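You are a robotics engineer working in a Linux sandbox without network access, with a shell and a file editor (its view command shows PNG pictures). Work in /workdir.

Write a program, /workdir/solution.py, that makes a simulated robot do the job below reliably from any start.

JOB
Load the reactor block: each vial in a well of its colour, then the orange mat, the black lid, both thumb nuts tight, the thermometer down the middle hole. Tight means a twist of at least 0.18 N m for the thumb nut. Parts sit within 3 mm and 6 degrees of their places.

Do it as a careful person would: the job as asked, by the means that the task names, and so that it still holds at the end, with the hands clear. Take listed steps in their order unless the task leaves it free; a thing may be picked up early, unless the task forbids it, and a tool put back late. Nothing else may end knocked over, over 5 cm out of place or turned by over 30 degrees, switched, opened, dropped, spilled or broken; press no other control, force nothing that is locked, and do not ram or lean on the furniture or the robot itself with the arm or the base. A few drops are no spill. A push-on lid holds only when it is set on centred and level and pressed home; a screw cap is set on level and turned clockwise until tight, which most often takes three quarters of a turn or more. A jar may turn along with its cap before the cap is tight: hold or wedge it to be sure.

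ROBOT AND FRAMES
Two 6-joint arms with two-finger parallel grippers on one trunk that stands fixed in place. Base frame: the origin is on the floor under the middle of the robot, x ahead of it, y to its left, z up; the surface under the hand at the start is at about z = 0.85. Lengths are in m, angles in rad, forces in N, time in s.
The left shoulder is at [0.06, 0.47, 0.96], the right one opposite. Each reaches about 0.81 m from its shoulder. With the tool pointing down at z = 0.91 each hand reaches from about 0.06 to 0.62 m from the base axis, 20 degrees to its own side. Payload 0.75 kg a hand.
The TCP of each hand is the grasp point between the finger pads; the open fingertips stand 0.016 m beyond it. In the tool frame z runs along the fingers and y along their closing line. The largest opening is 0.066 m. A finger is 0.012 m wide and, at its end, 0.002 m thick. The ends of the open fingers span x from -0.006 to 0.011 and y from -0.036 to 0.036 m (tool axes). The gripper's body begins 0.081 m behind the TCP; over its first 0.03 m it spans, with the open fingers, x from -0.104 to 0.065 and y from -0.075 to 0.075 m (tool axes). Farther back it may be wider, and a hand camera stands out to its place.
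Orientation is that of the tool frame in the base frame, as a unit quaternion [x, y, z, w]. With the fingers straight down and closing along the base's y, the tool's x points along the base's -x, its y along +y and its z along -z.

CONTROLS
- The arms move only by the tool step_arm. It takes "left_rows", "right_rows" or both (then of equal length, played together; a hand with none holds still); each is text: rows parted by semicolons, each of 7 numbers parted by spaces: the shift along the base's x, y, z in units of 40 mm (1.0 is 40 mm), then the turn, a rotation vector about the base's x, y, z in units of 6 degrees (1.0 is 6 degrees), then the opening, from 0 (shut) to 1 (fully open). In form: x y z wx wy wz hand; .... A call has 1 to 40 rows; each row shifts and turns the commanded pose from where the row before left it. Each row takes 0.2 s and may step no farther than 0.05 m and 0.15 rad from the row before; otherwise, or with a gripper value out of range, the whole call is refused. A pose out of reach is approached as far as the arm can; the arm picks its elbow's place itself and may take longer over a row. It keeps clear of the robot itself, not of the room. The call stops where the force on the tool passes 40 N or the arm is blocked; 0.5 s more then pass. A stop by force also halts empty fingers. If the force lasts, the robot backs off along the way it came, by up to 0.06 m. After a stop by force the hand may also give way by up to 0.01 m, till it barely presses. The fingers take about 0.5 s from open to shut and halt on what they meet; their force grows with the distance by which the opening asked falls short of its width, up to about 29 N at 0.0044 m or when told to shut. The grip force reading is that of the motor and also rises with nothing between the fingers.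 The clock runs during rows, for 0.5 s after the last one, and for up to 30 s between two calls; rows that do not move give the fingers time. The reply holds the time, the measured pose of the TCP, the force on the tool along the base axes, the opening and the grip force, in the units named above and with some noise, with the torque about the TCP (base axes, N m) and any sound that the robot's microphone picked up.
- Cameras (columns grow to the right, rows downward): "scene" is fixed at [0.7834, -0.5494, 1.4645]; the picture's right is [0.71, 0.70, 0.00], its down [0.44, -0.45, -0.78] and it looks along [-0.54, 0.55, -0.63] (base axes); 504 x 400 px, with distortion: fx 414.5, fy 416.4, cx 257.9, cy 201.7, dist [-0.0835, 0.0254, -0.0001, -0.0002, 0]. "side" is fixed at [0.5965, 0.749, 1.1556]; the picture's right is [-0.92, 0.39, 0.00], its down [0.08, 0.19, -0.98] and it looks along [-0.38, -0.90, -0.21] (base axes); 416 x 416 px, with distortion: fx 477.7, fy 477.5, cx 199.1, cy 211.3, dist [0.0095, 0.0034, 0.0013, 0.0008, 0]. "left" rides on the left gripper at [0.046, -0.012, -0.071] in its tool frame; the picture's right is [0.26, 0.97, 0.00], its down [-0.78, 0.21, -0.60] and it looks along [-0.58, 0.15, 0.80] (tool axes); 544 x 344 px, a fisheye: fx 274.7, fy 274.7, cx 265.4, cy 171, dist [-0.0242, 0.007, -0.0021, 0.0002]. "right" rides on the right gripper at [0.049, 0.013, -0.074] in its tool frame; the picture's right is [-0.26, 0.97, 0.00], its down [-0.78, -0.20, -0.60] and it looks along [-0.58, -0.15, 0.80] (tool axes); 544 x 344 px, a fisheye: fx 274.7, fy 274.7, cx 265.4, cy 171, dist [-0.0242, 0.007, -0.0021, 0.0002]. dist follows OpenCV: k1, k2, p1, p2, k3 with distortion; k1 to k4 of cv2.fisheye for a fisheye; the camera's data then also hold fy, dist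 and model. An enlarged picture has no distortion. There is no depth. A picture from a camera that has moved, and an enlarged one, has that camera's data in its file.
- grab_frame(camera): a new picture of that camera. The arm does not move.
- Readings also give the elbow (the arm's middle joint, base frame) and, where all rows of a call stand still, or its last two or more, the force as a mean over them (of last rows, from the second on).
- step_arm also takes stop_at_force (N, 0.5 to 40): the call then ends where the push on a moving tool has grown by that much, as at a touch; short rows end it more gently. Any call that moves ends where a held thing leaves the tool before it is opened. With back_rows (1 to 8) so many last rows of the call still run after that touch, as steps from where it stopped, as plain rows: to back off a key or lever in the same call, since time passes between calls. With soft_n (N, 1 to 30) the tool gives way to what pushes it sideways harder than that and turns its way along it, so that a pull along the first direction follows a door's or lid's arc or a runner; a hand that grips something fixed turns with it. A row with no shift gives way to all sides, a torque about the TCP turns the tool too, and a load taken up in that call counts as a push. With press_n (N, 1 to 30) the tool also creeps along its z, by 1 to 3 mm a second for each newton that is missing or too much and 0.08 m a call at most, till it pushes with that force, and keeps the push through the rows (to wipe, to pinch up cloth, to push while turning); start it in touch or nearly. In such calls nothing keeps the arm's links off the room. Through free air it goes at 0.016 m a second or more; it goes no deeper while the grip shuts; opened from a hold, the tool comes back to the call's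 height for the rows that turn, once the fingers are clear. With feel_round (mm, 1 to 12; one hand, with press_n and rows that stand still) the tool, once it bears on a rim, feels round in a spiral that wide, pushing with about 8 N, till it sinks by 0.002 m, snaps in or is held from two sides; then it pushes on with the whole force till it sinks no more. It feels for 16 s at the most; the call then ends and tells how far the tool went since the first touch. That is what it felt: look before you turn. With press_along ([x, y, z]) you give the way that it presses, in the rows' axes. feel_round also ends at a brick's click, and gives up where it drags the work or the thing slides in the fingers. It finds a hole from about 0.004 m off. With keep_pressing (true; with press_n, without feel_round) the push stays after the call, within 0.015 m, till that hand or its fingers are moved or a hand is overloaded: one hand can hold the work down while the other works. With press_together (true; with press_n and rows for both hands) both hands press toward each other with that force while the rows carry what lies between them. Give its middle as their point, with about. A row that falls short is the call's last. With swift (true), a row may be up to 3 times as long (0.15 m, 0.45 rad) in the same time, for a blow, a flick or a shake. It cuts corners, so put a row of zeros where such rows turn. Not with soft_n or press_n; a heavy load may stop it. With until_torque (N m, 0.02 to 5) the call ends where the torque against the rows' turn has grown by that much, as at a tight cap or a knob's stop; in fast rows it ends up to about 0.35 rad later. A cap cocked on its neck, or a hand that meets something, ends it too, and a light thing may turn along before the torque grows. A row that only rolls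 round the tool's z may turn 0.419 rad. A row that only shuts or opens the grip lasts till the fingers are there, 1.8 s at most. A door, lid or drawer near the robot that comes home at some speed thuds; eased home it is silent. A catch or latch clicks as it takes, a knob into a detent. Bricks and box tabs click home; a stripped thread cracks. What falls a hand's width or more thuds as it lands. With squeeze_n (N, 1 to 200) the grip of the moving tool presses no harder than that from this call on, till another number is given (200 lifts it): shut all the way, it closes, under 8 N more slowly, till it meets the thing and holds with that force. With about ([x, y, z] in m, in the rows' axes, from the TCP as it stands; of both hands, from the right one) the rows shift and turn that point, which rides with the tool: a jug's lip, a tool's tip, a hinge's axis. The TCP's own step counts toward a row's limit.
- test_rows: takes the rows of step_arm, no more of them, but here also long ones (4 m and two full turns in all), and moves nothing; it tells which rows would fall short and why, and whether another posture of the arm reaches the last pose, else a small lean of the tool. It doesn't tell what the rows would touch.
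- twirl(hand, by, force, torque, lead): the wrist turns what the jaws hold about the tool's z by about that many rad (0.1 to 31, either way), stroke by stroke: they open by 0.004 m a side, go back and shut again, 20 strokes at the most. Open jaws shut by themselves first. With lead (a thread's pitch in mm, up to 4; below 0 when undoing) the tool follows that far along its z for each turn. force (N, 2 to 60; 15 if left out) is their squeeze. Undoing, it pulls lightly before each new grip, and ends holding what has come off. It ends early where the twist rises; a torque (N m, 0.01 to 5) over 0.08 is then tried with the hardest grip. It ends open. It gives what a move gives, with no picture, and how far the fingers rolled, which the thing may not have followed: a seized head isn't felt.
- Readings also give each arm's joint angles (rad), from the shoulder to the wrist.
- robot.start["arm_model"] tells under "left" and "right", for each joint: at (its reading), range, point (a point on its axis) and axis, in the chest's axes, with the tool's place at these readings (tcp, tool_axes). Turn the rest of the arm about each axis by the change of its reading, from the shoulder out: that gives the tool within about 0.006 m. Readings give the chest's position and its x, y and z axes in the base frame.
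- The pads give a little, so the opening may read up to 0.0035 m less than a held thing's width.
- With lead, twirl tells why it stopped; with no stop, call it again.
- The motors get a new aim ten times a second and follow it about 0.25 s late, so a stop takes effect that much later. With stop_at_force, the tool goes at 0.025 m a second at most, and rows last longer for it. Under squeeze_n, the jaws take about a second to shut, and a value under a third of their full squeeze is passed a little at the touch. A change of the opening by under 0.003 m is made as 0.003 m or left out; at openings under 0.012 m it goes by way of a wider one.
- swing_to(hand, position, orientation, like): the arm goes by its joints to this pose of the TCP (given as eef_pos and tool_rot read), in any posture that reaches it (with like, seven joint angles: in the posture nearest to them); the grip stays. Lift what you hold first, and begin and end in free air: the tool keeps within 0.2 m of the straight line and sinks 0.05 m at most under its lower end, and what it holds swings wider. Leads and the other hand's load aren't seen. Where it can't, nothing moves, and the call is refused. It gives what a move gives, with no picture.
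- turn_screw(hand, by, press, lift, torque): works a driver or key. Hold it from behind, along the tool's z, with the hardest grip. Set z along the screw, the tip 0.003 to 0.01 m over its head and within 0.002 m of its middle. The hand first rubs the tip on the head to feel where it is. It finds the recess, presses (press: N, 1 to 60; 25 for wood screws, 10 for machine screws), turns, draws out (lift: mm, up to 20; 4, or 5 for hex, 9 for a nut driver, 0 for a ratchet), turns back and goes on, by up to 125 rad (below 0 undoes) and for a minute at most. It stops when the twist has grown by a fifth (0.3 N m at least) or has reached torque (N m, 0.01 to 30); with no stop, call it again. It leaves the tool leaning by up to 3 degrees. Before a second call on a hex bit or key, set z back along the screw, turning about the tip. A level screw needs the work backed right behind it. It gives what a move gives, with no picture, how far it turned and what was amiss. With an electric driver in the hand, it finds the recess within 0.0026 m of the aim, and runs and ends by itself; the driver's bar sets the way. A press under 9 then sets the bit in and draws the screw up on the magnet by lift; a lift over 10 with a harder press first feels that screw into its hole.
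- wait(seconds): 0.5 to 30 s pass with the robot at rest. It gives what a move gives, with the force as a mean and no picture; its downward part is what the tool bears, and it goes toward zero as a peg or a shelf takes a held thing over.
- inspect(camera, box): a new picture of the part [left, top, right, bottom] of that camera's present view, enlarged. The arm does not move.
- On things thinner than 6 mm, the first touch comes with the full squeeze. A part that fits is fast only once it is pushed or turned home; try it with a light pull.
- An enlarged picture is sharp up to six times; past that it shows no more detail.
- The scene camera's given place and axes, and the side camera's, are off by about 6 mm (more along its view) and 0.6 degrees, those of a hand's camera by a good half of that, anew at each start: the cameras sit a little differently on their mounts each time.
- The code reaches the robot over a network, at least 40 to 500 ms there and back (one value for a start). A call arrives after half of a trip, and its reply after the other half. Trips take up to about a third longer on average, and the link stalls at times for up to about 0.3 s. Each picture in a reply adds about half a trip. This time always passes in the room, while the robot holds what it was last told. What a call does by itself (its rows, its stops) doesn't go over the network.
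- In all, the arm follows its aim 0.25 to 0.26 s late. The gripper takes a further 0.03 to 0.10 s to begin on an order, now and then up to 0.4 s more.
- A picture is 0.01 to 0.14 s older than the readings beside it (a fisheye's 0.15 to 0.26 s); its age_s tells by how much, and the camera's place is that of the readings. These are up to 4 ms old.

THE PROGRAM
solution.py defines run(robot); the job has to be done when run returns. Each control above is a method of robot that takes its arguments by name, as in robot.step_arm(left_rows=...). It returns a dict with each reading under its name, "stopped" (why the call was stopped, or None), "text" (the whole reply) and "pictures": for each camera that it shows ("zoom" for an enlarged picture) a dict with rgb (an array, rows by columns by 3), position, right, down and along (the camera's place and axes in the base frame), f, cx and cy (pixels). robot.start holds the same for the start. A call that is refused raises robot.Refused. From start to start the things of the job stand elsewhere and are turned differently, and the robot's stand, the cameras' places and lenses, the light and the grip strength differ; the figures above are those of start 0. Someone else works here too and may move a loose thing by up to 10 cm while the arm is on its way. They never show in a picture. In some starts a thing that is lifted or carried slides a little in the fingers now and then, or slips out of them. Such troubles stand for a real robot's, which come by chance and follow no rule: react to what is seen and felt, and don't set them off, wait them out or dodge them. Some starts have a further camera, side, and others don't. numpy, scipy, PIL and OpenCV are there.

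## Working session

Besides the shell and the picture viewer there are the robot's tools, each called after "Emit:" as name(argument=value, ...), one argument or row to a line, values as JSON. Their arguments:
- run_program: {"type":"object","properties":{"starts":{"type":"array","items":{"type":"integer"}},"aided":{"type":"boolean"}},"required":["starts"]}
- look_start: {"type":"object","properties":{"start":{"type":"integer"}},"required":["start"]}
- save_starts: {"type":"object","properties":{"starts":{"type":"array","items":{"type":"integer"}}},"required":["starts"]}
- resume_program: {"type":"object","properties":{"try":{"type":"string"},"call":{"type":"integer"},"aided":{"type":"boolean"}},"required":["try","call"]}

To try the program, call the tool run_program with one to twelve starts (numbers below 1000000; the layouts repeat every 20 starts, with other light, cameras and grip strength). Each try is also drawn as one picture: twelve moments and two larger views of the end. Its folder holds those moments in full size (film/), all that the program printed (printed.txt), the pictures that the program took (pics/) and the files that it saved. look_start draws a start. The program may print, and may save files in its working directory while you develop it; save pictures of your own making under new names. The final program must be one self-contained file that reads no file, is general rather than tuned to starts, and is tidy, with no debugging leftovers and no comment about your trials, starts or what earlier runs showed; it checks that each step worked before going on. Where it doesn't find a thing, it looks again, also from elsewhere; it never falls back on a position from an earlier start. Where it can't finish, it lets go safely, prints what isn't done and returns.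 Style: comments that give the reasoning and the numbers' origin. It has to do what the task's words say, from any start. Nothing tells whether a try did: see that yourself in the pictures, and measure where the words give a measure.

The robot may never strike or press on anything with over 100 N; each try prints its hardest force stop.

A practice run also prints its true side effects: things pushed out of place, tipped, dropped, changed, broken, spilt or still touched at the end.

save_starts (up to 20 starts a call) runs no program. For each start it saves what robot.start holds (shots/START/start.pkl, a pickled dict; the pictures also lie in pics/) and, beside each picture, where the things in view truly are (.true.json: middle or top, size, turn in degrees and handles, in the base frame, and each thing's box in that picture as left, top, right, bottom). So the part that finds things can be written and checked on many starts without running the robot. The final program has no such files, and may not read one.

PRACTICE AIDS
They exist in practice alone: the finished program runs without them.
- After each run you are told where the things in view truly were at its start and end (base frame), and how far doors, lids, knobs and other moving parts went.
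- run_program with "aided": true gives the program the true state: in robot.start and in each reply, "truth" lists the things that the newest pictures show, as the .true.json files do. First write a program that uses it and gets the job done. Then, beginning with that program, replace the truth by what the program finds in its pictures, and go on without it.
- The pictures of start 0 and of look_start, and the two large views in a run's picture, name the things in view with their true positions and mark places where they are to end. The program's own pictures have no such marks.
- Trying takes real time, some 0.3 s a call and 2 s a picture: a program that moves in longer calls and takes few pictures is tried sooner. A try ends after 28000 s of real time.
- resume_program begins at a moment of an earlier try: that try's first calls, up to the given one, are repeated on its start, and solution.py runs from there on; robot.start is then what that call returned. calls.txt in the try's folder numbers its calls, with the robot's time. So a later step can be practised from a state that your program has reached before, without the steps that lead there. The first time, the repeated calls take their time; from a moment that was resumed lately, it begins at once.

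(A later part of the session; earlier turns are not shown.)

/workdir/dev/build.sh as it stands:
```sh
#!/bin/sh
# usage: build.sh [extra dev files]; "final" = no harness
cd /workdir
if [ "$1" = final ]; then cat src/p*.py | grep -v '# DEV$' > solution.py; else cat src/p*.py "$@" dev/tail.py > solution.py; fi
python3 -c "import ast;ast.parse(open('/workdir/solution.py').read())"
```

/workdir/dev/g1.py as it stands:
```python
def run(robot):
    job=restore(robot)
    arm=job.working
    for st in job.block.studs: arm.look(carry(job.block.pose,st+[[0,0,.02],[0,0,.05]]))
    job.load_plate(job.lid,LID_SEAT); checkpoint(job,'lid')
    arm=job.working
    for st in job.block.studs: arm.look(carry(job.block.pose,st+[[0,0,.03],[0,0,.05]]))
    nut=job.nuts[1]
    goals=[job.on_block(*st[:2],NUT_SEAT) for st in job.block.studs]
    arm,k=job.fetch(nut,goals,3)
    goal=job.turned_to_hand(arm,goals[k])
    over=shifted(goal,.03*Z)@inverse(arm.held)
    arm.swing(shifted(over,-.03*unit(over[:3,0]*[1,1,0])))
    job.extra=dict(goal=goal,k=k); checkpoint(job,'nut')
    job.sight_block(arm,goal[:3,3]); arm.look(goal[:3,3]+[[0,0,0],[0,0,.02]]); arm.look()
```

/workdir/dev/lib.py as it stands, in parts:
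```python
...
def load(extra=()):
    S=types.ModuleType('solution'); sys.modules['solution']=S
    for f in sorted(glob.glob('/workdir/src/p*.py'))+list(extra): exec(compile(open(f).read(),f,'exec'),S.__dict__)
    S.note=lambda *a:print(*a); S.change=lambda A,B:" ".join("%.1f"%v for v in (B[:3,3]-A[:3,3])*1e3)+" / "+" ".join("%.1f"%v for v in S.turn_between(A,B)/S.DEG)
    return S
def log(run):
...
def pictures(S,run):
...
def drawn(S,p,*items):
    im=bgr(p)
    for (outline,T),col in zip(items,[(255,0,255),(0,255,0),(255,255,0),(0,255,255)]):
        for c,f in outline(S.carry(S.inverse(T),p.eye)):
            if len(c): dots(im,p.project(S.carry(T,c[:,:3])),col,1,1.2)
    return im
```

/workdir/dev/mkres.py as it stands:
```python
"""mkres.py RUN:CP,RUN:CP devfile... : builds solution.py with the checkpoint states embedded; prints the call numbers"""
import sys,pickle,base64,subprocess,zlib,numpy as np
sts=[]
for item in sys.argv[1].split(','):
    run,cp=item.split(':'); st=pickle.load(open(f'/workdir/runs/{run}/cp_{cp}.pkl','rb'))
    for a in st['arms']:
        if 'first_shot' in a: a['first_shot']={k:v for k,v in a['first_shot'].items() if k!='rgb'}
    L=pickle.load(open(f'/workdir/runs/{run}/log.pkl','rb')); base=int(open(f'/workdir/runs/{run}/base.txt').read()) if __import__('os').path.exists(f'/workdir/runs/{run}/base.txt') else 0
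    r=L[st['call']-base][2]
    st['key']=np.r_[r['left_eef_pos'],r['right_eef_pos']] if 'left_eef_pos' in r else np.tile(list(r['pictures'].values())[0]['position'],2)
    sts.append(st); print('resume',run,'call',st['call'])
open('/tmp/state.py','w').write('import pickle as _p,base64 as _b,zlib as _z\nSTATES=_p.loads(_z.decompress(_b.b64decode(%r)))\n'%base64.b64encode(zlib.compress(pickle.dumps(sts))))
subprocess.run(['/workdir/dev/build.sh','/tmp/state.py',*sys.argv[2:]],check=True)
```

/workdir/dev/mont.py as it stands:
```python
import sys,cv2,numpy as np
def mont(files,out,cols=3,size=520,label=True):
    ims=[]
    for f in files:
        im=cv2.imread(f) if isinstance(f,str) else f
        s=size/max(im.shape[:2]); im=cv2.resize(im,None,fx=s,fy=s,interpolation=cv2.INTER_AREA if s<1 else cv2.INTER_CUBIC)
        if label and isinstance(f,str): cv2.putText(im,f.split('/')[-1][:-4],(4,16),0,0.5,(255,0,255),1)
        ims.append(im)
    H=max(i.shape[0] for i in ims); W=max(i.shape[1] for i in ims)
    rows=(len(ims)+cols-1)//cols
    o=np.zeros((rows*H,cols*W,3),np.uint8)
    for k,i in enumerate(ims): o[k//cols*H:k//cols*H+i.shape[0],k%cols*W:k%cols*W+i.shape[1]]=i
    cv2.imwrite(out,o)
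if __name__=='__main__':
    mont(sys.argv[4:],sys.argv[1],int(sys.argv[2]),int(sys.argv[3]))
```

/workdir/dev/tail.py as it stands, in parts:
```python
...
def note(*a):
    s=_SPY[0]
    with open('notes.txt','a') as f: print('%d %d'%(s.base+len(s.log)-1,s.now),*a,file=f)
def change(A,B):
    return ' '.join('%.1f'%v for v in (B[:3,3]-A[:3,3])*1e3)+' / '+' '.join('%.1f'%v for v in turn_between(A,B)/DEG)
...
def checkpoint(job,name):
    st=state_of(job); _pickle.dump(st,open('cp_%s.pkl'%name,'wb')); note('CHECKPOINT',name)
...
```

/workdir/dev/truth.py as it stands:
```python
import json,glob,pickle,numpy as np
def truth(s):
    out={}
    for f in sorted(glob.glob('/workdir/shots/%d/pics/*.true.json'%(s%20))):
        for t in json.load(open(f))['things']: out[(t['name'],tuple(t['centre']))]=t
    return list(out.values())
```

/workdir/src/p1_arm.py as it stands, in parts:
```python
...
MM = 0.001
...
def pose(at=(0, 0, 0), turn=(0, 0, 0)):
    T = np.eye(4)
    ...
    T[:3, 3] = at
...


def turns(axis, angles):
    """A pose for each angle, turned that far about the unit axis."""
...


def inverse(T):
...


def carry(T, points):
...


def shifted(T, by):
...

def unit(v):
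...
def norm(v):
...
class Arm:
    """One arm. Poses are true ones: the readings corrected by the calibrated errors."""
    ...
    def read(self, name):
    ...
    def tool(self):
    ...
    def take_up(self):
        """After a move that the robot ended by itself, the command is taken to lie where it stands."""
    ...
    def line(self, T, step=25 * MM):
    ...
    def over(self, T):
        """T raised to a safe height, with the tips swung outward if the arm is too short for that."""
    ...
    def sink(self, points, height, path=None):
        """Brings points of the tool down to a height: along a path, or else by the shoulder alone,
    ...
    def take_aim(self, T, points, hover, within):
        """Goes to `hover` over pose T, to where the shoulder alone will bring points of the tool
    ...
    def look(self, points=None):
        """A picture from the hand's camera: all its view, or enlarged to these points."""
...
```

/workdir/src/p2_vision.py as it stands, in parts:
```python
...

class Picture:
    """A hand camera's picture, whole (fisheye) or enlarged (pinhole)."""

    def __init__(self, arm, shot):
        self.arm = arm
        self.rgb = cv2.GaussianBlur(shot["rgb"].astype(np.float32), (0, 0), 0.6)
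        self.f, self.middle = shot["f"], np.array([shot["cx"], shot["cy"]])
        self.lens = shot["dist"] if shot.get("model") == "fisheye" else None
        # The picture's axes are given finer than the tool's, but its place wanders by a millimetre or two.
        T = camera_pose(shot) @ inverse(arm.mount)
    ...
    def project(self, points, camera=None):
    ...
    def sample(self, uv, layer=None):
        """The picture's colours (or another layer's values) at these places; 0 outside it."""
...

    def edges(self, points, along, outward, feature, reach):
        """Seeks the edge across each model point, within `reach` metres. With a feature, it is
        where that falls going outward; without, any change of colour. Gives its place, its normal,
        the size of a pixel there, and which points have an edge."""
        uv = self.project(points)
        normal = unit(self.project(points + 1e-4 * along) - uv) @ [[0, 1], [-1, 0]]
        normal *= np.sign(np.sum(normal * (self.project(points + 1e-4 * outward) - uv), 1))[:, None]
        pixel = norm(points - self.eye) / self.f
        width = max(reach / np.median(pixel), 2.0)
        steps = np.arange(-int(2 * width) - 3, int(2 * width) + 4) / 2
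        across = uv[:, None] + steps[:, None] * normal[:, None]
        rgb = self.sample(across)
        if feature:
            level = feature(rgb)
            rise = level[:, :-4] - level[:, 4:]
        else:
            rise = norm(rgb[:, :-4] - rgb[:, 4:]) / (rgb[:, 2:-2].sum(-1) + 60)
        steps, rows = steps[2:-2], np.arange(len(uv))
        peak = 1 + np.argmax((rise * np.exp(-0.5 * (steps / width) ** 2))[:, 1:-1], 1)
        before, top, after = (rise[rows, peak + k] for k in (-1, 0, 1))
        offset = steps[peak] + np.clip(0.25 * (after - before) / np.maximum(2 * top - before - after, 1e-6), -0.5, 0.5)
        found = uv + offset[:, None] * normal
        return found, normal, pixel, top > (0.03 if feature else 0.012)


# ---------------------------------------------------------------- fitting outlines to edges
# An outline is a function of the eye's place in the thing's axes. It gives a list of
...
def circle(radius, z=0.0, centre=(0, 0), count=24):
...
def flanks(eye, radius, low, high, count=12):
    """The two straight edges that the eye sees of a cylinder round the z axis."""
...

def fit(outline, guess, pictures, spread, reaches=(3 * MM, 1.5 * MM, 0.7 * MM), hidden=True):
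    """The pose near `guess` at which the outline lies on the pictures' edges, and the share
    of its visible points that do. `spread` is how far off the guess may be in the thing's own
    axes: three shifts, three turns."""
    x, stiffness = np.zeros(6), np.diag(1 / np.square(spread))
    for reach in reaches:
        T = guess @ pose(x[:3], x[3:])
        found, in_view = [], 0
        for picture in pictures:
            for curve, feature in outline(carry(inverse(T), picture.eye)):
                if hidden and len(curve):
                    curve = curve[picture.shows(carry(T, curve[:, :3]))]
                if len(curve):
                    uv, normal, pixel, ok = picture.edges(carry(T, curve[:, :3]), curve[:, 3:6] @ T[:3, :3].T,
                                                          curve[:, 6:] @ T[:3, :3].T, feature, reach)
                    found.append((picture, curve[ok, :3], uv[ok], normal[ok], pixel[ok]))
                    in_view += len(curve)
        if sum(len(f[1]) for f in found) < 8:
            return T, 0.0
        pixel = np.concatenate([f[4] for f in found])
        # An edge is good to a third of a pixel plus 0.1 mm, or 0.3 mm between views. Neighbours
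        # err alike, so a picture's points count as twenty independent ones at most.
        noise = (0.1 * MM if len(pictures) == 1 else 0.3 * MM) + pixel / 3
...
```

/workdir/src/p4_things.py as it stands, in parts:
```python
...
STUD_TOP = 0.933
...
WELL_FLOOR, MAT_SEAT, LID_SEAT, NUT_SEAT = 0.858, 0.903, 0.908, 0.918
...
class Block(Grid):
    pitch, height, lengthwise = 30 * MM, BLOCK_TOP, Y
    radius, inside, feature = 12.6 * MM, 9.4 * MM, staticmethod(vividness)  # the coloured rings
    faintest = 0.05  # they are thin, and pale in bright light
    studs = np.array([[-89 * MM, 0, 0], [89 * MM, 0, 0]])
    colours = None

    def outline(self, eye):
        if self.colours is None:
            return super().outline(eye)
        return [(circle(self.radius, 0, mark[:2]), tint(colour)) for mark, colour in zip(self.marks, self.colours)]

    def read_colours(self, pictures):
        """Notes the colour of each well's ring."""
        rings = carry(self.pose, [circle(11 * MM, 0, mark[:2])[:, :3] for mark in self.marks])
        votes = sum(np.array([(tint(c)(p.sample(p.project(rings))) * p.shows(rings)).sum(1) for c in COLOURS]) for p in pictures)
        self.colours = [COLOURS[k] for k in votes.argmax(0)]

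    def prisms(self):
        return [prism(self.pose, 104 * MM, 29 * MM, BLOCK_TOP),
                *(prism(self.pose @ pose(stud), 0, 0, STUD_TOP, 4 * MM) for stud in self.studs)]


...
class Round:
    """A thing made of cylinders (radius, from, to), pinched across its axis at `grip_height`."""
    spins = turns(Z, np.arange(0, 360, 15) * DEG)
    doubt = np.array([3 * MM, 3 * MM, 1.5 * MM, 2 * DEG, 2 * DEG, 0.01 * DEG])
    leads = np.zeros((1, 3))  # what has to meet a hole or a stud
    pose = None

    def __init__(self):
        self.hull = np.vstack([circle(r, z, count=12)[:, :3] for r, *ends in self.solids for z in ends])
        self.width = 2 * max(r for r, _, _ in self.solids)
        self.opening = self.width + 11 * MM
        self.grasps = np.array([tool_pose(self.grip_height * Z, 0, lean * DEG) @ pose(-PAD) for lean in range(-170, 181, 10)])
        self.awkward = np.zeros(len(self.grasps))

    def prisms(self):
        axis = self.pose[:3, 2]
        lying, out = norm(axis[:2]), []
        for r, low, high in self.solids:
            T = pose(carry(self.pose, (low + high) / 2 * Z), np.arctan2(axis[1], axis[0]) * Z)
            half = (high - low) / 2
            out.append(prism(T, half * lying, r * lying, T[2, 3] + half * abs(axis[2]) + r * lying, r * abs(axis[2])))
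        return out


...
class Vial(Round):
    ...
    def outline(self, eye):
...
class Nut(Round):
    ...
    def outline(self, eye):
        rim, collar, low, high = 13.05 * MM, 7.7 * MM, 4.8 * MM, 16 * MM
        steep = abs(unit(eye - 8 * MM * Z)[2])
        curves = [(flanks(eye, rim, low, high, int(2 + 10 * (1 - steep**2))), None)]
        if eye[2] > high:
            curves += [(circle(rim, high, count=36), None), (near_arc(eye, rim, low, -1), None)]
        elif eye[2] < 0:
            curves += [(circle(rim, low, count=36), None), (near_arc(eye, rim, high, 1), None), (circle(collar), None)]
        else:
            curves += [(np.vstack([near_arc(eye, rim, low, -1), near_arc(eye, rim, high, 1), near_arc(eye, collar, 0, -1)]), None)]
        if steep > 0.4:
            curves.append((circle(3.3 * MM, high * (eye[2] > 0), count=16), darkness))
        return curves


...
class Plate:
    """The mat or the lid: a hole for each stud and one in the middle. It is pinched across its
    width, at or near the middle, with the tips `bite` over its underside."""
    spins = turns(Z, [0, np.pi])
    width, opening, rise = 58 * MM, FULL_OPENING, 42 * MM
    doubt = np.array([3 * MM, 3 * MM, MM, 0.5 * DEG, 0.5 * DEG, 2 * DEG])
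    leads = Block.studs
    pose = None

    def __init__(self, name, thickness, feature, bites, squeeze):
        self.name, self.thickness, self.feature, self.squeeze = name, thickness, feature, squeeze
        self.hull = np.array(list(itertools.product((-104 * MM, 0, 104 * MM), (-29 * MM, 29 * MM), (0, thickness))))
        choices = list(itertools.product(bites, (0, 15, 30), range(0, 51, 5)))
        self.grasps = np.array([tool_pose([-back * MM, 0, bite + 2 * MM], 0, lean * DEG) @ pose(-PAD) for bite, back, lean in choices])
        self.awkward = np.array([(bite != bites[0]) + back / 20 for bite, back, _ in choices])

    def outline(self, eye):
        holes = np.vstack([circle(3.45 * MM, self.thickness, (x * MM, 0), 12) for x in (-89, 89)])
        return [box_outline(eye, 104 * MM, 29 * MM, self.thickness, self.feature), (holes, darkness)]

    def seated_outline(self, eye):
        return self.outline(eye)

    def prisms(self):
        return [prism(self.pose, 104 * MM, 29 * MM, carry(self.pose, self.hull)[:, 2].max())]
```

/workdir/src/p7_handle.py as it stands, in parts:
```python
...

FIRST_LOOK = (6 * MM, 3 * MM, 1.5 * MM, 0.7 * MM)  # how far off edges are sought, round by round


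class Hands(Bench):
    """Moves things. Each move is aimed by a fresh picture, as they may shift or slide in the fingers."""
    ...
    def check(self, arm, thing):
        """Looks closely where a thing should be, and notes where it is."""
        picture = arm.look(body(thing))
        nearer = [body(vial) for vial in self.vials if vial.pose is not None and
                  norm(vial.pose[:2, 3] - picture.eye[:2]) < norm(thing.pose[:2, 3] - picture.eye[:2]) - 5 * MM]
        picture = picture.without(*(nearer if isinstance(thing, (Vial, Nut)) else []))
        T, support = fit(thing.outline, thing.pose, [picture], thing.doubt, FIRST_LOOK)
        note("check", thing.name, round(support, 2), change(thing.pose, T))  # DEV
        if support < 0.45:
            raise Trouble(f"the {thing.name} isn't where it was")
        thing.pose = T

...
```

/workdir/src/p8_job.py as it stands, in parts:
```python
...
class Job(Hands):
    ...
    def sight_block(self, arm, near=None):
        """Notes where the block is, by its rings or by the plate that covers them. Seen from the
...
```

View /workdir/v/a.png

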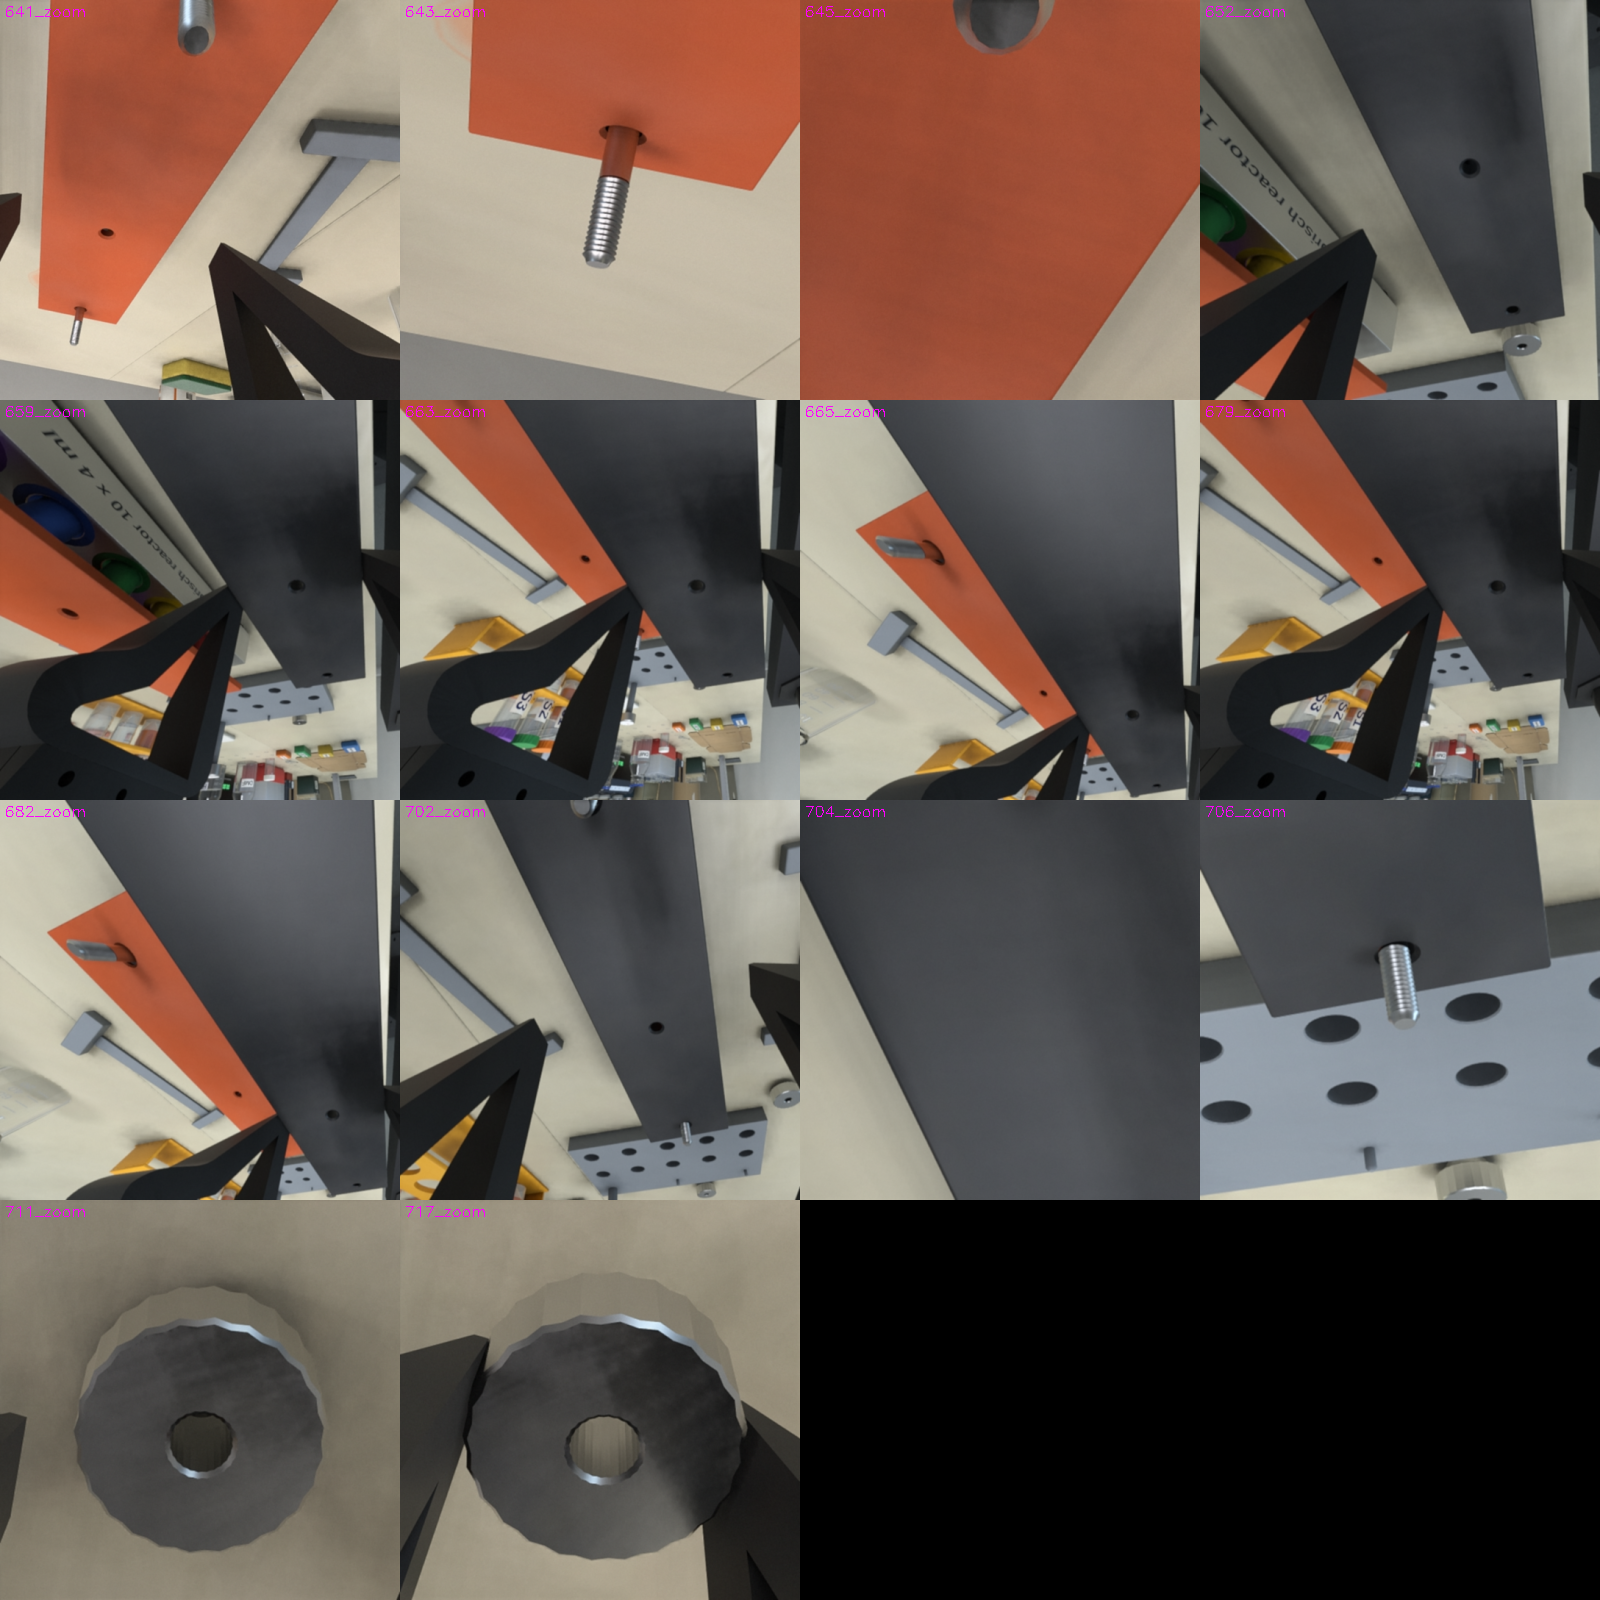

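```bash
cd /workdir; python3 - <<'EOF'
s=open('src/p2_vision.py').read()
a=s.index("    def edges(self"); b=s.index("# ---------------------------------------------------------------- fitting outlines")
s=s[:a]+'''    def across(self, T, curve):
        """For a curve at pose T: its places in the picture, the outward normals there, and the size of a pixel."""
        points, along, outward = carry(T, curve[:, :3]), curve[:, 3:6] @ T[:3, :3].T, curve[:, 6:] @ T[:3, :3].T
        uv = self.project(points)
        normal = unit(self.project(points + 1e-4 * along) - uv) @ [[0, 1], [-1, 0]]
        normal *= np.sign(np.sum(normal * (self.project(points + 1e-4 * outward) - uv), 1))[:, None]
        return uv, normal, norm(points - self.eye) / self.f

    def edges(self, T, curve, feature, reach):
        """Seeks the edge across each point of a curve, within `reach` metres. Gives its place,
        its normal, the size of a pixel there, and which points have an edge."""
        uv, normal, pixel = self.across(T, curve)
        width = max(reach / np.median(pixel), 2.0)
        steps = np.arange(-int(2 * width) - 3, int(2 * width) + 4) / 2
        rgb = self.sample(uv[:, None] + steps[:, None] * normal[:, None])
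        rise = contrast(rgb[:, :-4], rgb[:, 4:], feature)
        steps, rows = steps[2:-2], np.arange(len(uv))
        peak = 1 + np.argmax((rise * np.exp(-0.5 * (steps / width) ** 2))[:, 1:-1], 1)
        before, top, after = (rise[rows, peak + k] for k in (-1, 0, 1))
        offset = steps[peak] + np.clip(0.25 * (after - before) / np.maximum(2 * top - before - after, 1e-6), -0.5, 0.5)
        return uv + offset[:, None] * normal, normal, pixel, top > 1

    def seek(self, outline, T, span):
        """The shift across the line of sight, up to `span`, that lays most of an outline on edges."""
        curves = [(curve, feature) for curve, feature in outline(carry(inverse(T), self.eye)) if len(curve)]
        sight = unit(carry(T, curves[0][0][:, :3]).mean(0) - self.eye)
        right = unit(np.cross(self.camera[:3, 1], sight))
        shifts = np.mgrid[-1:1:29j, -1:1:29j].reshape(2, -1).T @ [right, np.cross(sight, right)] * span
        score = 0
        for curve, feature in curves:
            _, normal, pixel = self.across(T, curve)
            uv = self.project(carry(T, curve[:, :3]) + shifts[:, None])
            aside = normal * np.maximum(span / 14 / pixel, 1)[:, None]
            rise = contrast(self.sample(uv - aside), self.sample(uv + aside), feature)
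            score += np.where(self.sample(uv, self.open) > 0.99, np.tanh(rise.clip(0) / 8), 0.3).sum(1)
        return shifts[np.argmax(score * (1 - 0.1 * (norm(shifts) / span) ** 2))]


'''+s[b:]
s=s.replace('''class Picture:
''','''def contrast(inside, outside, feature):
    """How much a feature falls going outward, or without one how much the colour changes at all.
    1 is the least that counts as an edge, about three times the pictures' grain."""
    if feature:
        return (feature(inside) - feature(outside)) / 0.03
    return norm(inside - outside) / ((inside + outside).sum(-1) / 2 + 60) / 0.012


class Picture:
''')
s=s.replace('''def fit(outline, guess, pictures, spread, reaches=(3 * MM, 1.5 * MM, 0.7 * MM), hidden=True):''','''def fit(outline, guess, pictures, spread, reaches=(3 * MM, 1.5 * MM, 0.7 * MM), span=0.0, hidden=True):''')
s=s.replace('''    axes: three shifts, three turns."""
    x, stiffness = np.zeros(6), np.diag(1 / np.square(spread))
''','''    axes: three shifts, three turns. With `span`, the outline is first sought as a whole."""
    x, stiffness = np.zeros(6), np.diag(1 / np.square(spread))
    if span:
        x[:3] = pictures[0].seek(outline, guess, span) @ guess[:3, :3]
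''')
s=s.replace('''picture.edges(carry(T, curve[:, :3]), curve[:, 3:6] @ T[:3, :3].T,
                                                          curve[:, 6:] @ T[:3, :3].T, feature, reach)''','''picture.edges(T, curve, feature, reach)''')
open('src/p2_vision.py','w').write(s)
s=open('src/p4_things.py').read()
s=s.replace("count=16), darkness))","count=16), None))")
s=s.replace("""    leads = np.zeros((1, 3))  # what has to meet a hole or a stud
""","""    search = dict(span=7 * MM, reaches=(1.5 * MM, MM, 0.6 * MM))  # for fits from a pose that may be stale
    leads = np.zeros((1, 3))  # what has to meet a hole or a stud
""")
s=s.replace("""    leads = Block.studs
""","""    search, leads = Block.search_wide, Block.studs
""")
s=s.replace("""    colours = None

""","""    search_wide = dict(reaches=(6 * MM, 3 * MM, 1.5 * MM, 0.7 * MM))
    colours = None

""")
open('src/p4_things.py','w').write(s)
s=open('src/p7_handle.py').read()
s=s.replace("""FIRST_LOOK = (6 * MM, 3 * MM, 1.5 * MM, 0.7 * MM)  # how far off edges are sought, round by round


""","").replace(", FIRST_LOOK)",", **thing.search)")
open('src/p7_handle.py','w').write(s)
s=open('src/p8_job.py').read()
s=s.replace(", FIRST_LOOK)",", **Block.search_wide)")
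open('src/p8_job.py','w').write(s)
s=open('dev/lib.py').read()
s+='''
def resumed(S,run,base,cp):
    """pictures {call: Picture} of a run (resumed from run `base`), with the calibration of checkpoint cp of `run`"""
    st=pickle.load(open('/workdir/runs/%s/cp_%s.pkl'%(run,cp),'rb')); L=log(run); L0=log(base) if base!=run else L
    off=int(open('/workdir/runs/%s/base.txt'%run).read()) if os.path.exists('/workdir/runs/%s/base.txt'%run) else 0
    arms={h:S.Arm(types.SimpleNamespace(start=L0[0][2]),h) for h in('right','left')}; P={}
    for a,d in zip(arms.values(),st['arms']): a.errors=d['errors']
    class Lazy(dict):
        def __missing__(s,c):
            n,k,r=L[c-off]; a=arms[k['camera']]; a.reply=r; return S.Picture(a,list(r['pictures'].values())[0])
    return st,Lazy(),[i+off for i,(n,k,r) in enumerate(L) if i and r['pictures']]
'''
open('dev/lib.py','w').write(s)
EOF
cat > dev/g2.py <<'EOF'
from lib import *
S=load(); st,P,I=resumed(S,'019_start46','018_start46','lid'); print(I[-3:])
n=S.Nut(); T0=st['poses'][13]; p=P[I[-2]]
T,s=S.fit(n.outline,T0,[p],n.doubt,**n.search); print(s,S.change(T0,T)); a=drawn(S,p,(n.outline,T))
p=P[I[-1]]; G=S.shifted(T,(p.tool@np.r_[S.PAD,1])[2]*S.Z-(T[2,3]+.010)*S.Z)
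T2,s=S.fit(n.outline,G,[p],np.r_[[2e-3]*3,.05,.05,1e-4],**n.search); print(s,S.change(G,T2),S.carry(S.inverse(T2)@p.tool,S.PAD)*1e3)
cv2.imwrite('/workdir/v/a.png',np.hstack([a,drawn(S,p,(n.outline,T2))]))
EOF
python3 dev/g2.py
```

```text
[650, 655, 661]
0.8028169014084507 0.9 0.1 0.7 / 1.3 0.2 0.0
0.8035714285714286 0.2 0.7 2.0 / 0.2 1.0 0.0 [ 1.94 -0.4   8.07]
```

View /workdir/v/a.png

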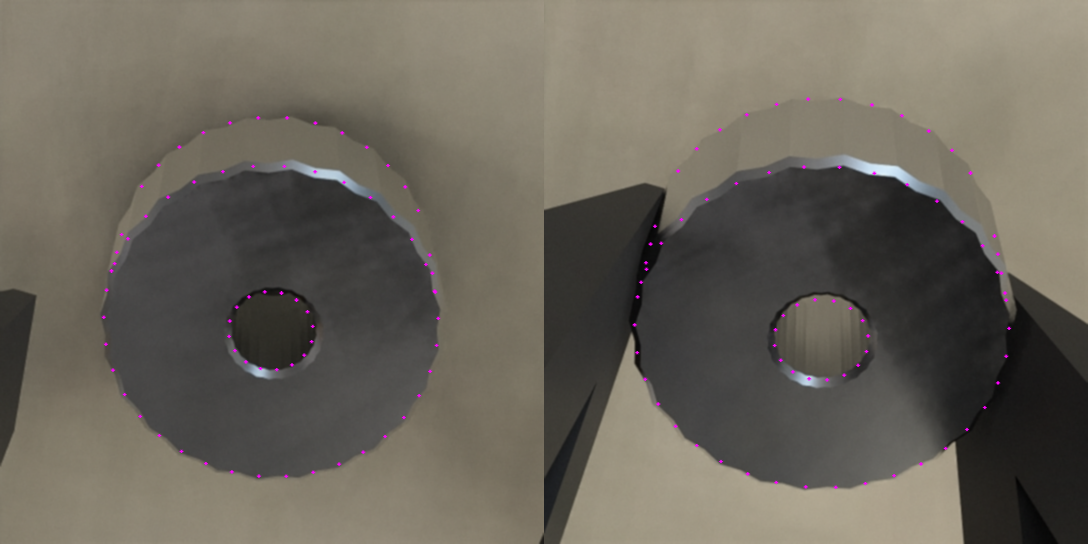

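```bash
cd /workdir; python3 - <<'EOF'
s=open('dev/g1.py').read()
s=s.replace("    for st in job.block.studs: arm.look(carry(job.block.pose,st+[[0,0,.02],[0,0,.05]]))\n","").replace("    for st in job.block.studs: arm.look(carry(job.block.pose,st+[[0,0,.03],[0,0,.05]]))\n","")
s=s[:s.index("    job.sight_block")]+'''    job.sight_block(arm,goal[:3,3]); arm.look(goal[:3,3]+[[0,0,0],[0,0,.02]])
    for d in ([-.02,0,0],[0,.03,0],[.045,0,0]):
        arm.line(shifted(over,unit(over[:3,0]*[1,1,0])*d[0]+over[:3,1]*d[1])); arm.look(goal[:3,3]+[[0,0,0],[0,0,.02]])
    def sight():
        arm.line(shifted(over,-.03*unit(over[:3,0]*[1,1,0]))); job.sight_block(arm,goal[:3,3]); arm.line(over)
    sight()
    seat=job.block.pose@inverse(job.block.pose)@goal
    T, leads = seat @ inverse(arm.held), carry(arm.held, arm.load.leads)
    rim = shifted(T, (STUD_TOP-NUT_SEAT) * Z)
    arm.take_aim(rim, leads, 6 * MM, 0.5 * MM)
    short=arm.sink(leads,STUD_TOP-.005); note('stud',short,change(rim,arm.tool))
    arm.look(goal[:3,3]+circle(.02,.02)[:,:3])
    checkpoint(job,'stud')
    for k in range(3):
        r=robot.twirl(hand=arm.side,by=6.28,force=20,torque=.25,lead=1.0); arm.reply=r; arm.take_up(); note(change(rim,arm.tool)); note([l for l in r['text'].split('\\n') if not l.startswith(('right_','left_','chest'))],r['stopped'])
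        arm.opening=float(arm.read('gripper_width')); arm.look(goal[:3,3]+circle(.02,.02)[:,:3])
'''
open('dev/g1.py','w').write(s)
EOF
python3 dev/mkres.py 018_start46:mat dev/g1.py
```

```text
resume 018_start46 call 587
```

Emit:
resume_program(
  try="018_start46",
  call=587,
)

```text
start 46: the program ran to its end; ended at 1109 s after 97 calls; force stops 0; side effects: rx nut2 is still touched; picture: runs/020_start46/film.png
truly, at the start (base frame, m): reactor block middle [0.366, -0.036, 0.891], turned -87.0 degrees; red vial middle [0.465, 0.091, 0.872], turned -174.0 degrees; yellow vial middle [0.297, 0.31, 0.872], turned -36.0 degrees; green vial middle [0.388, 0.109, 0.872], turned 31.0 degrees; blue vial middle [0.342, 0.113, 0.872], turned -160.0 degrees; purple vial middle [0.423, 0.12, 0.872], turned 77.0 degrees; blue vial middle [0.463, 0.301, 0.872], turned 2.0 degrees; purple vial middle [0.247, 0.297, 0.872], turned 72.0 degrees; red vial middle [0.253, 0.167, 0.872], turned 50.0 degrees; yellow vial middle [0.249, 0.213, 0.872], turned 82.0 degrees; green vial middle [0.408, 0.323, 0.872], turned 31.0 degrees; seal mat middle [0.486, -0.043, 0.862], turned -74.0 degrees; reactor lid middle [0.26, -0.017, 0.865], turned -91.0 degrees; thermometer middle [0.469, 0.247, 0.904], turned -90.0 degrees; thumb nut middle [0.264, 0.117, 0.858], turned 21.0 degrees; thumb nut middle [0.352, 0.312, 0.858], turned 144.0 degrees
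truly, at the end (base frame, m): reactor block middle [0.365, -0.035, 0.891], turned -87.0 degrees; red vial middle [0.347, 0.024, 0.88], turned 84.0 degrees; green vial middle [0.35, -0.036, 0.88], turned -6.0 degrees; blue vial middle [0.377, 0.025, 0.88], turned -112.0 degrees; blue vial middle [0.351, -0.066, 0.88], turned -4.0 degrees; purple vial middle [0.353, -0.096, 0.88], turned 148.0 degrees; seal mat middle [0.365, -0.035, 0.905], turned -87.0 degrees; reactor lid middle [0.365, -0.036, 0.913], turned -87.0 degrees; thermometer middle [0.469, 0.247, 0.904], turned -90.0 degrees; thumb nut middle [0.264, 0.117, 0.858], turned 21.0 degrees; thumb nut middle [0.361, 0.053, 0.932], turned -43.0 degrees; lid rest middle [0.26, -0.017, 0.855], turned -91.0 degrees; vial holder middle [0.385, 0.205, 0.888], turned -90.0 degrees; mat rest middle [0.486, -0.043, 0.855], turned -74.0 degrees; tube cap middle [0.6, 0.15, 0.964], turned 175.0 degrees; sample tube middle [0.6, 0.15, 0.91], turned 175.0 degrees
truly, parts that move: lab cleaner bottle trigger turns from 0 (shut) to 20 (open) degrees: -0 at the start, -0 to -0 on the way, -0 at the end; pipette plunger slides from 0 (shut) to 14 (open) mm: -0 at the start, -0 to -0 on the way, -0 at the end; tip drawer slides from 0 (shut) to 380 (open) mm: 0 at the start, 0 to 0 on the way, 0 at the end
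```

```bash
cd /workdir; grep -v ' aim ' runs/020_start46/notes.txt | sed -n '/CHECKPOINT lid/,$p' | cut -c1-600; python3 dev/mont.py v/a.png 4 400 $(ls runs/020_start46/pics/*.png | tail -12)
```

```text
626 974 CHECKPOINT lid
626 974 route thumb nut left to goal cost 4.6 0.0 0.5 lean [0, 0]
631 985 check thumb nut 0.87 1.0 0.2 0.4 / 1.7 0.1 -0.0
634 991   nudge 1.8 -1.0
635 992 grip thumb nut 0.0255 29.7 0.2 0.5 -0.9 / 0.0 0.1 -0.3
638 994 load thumb nut 0.84 -0.0 0.9 -1.0 / -0.6 1.1 0.0 pad [ 0.1 -0.4  7.1]
641 1001 CHECKPOINT nut
645 1004 load thumb nut 0.82 -0.5 0.3 0.2 / -1.2 -2.8 0.0 pad [-0.1 -0.5  7.3]
648 1005 block 0.74 -0.4 -1.6 2.5 / 0.3 -0.1 0.2
664 1018 load thumb nut 0.82 -0.0 0.0 0.0 / -0.1 -0.1 -0.0 pad [-0.2 -0.6  7.4]
666 1019 block 0.7 -0.3 0.0 0.5 / -0.0 -0.0 -0.0
671 1028 stud -0.001951095088296162 1.0 0.4 -6.7 / 0.4 1.1 0.3
673 1028 CHECKPOINT stud
674 1056 -4.7 1.5 -8.9 / 5.3 3.8 131.6
674 1056 ['time: 1056.1', 'fingers rolled: 3.543', 'strokes: 5', 'stopped: the arm has no room for the strokes'] the arm has no room for the strokes
678 1082 -5.2 1.3 -10.1 / 5.5 4.0 141.2
678 1082 ['time: 1082.6', 'fingers rolled: 0.052', 'strokes: 3', 'stopped: the arm has no room for the strokes'] the arm has no room for the strokes
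682 1107 -5.5 1.6 -10.5 / 4.9 2.5 131.2
682 1107 ['time: 1107.4', 'fingers rolled: 0.052', 'strokes: 3', 'stopped: the arm has no room for the strokes'] the arm has no room for the strokes
```

View /workdir/v/a.png

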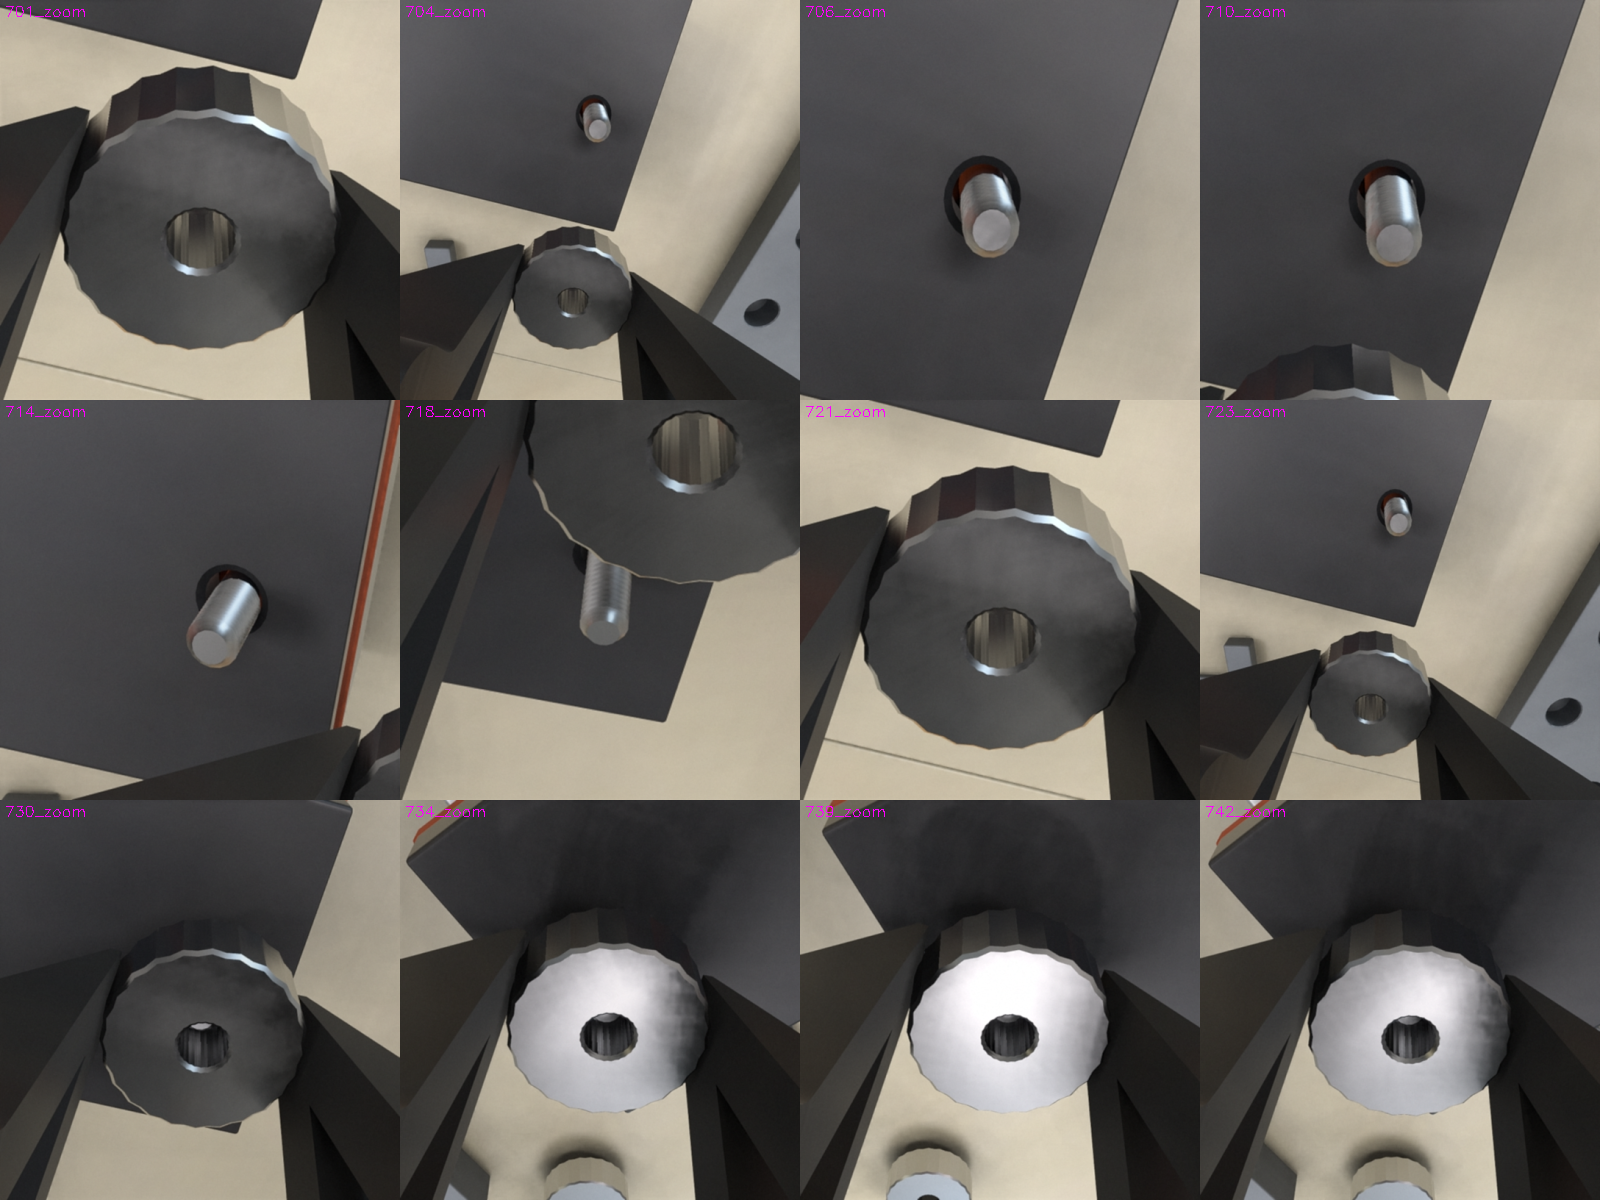

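```bash
cd /workdir; python3 - <<'EOF'
import pickle
L=pickle.load(open('runs/020_start46/log.pkl','rb'))
for i,(n,k,r) in enumerate(L):
    if i+587>=670 and 'left_eef_pos' in r and (n=='twirl' or i+587<=673): print(i+587,n,r['left_joint angles'],r['left_gripper_width'],r['left_wrist_force'],r['left_ft_torque'],[l for l in r['text'].split('\n') if 'allow' in l],round(r['real']))
print(sum(r['real'] for n,k,r in L[1:]), L[1][2]['real'])
EOF
```

```text
670 step_arm [0.922, 0.586, 0.0, 1.033, 0.033, 1.52, 0.92] 0.0255 [2.2, -3.5, 0.9] [0.3, 0.09, 0.03] ["left joints allow a turn about the tool's z of: [3.84, -2.094]"] 2
671 step_arm [0.92, 0.618, 0.0, 1.038, 0.033, 1.517, 0.916] 0.0255 [-0.6, 0.9, -2.3] [-0.14, -0.16, 0.05] ["left joints allow a turn about the tool's z of: [3.84, -2.094]"] 5
672 step_arm [0.92, 0.618, 0.0, 1.037, 0.033, 1.517, 0.916] 0.0255 [0.2, 0.4, -2.4] [-0.11, -0.13, 0.02] ["left joints allow a turn about the tool's z of: [3.84, -2.094]"] 2
674 twirl [0.93, 0.604, 0.0, 1.07, 0.023, 1.501, -3.061] 0.0263 [1.9, -1.3, 0.7] [0.15, 0.14, 0.05] [] 73
678 twirl [0.932, 0.604, 0.0, 1.073, 0.021, 1.499, -2.894] 0.0263 [-9.3, 12.6, -0.2] [-0.24, -0.28, 0.07] [] 58
682 twirl [0.939, 0.606, 0.0, 1.072, 0.005, 1.501, -3.06] 0.026 [1.6, -2.3, 1.5] [0.21, 0.21, 0.06] [] 66
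388.49349641799927 1.4758193492889404
```

```bash
cd /workdir
cat > dev/g3.py <<'EOF'
from lib import *
S=load(); st,P,I=resumed(S,'020_start46','018_start46','nut'); print(I[-12:]); MM=1e-3
def outline(r,flat,ch):
    def f(eye):
        far=S.circle(r,-ch,count=24); far=far[far[:,6:8]@S.unit(eye[:2])<0]
        return [(np.vstack([S.flanks(eye,r,-12*MM,-ch,5),far]),S.lightness),(S.circle(flat,0,count=16),None)]
    return f
G=st['block']@S.pose(S.Block.studs[st['extra']['k']]+(S.STUD_TOP-S.BLOCK_TOP)*S.Z)
pics=[P[i] for i in I[-10:-6]]
for r in (2.8,3.0,3.2):
  for flat in (2.0,2.2):
    o=outline(r*MM,flat*MM,.9*MM); T,s=S.fit(o,G,pics[:3],[3*MM]*3+[.005]*3,(1.5*MM,.7*MM,.4*MM)); print(r,flat,round(s,2),S.change(G,T))
o=outline(3*MM,2.1*MM,.9*MM); ims=[]
for p in pics+[P[I[-11]]]:
    T,s=S.fit(o,G,[p],[3*MM,3*MM,.7*MM]+[.005]*3,(MM,.5*MM),span=7*MM); print(round(s,2),S.change(G,T)); 
    uv=p.project(T[None,:3,3])[0].astype(int); im=drawn(S,p,(o,T)); im=cv2.getRectSubPix(im,(240,240),(float(uv[0]),float(uv[1]-30))); ims.append(im)
cv2.imwrite('/workdir/v/a.png',cv2.resize(np.hstack(ims),None,fx=1.3,fy=1.3))
EOF
python3 dev/g3.py
```

```text
[645, 648, 650, 654, 658, 661, 664, 666, 673, 677, 681, 684]
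2.8 2.0 0.99 1.0 0.0 0.7 / 0.0 0.0 0.0
2.8 2.2 0.96 1.2 0.2 0.3 / -0.0 0.0 -0.0
3.0 2.0 1.0 1.0 0.0 0.2 / 0.0 0.0 0.0
3.0 2.2 0.98 1.1 0.1 0.2 / -0.0 0.0 -0.0
3.2 2.0 0.99 1.1 0.0 -0.3 / 0.0 0.0 0.0
3.2 2.2 0.99 1.1 0.0 -0.5 / 0.0 0.0 -0.0
1.0 1.0 -0.1 0.1 / -0.0 0.0 -0.0
0.87 1.1 0.1 -0.0 / -0.0 0.1 -0.0
0.87 1.0 0.0 0.1 / 0.0 0.0 -0.0
0.92 1.7 0.2 0.1 / 0.0 0.1 0.0
1.0 1.0 -0.0 0.1 / -0.0 0.0 -0.0
```

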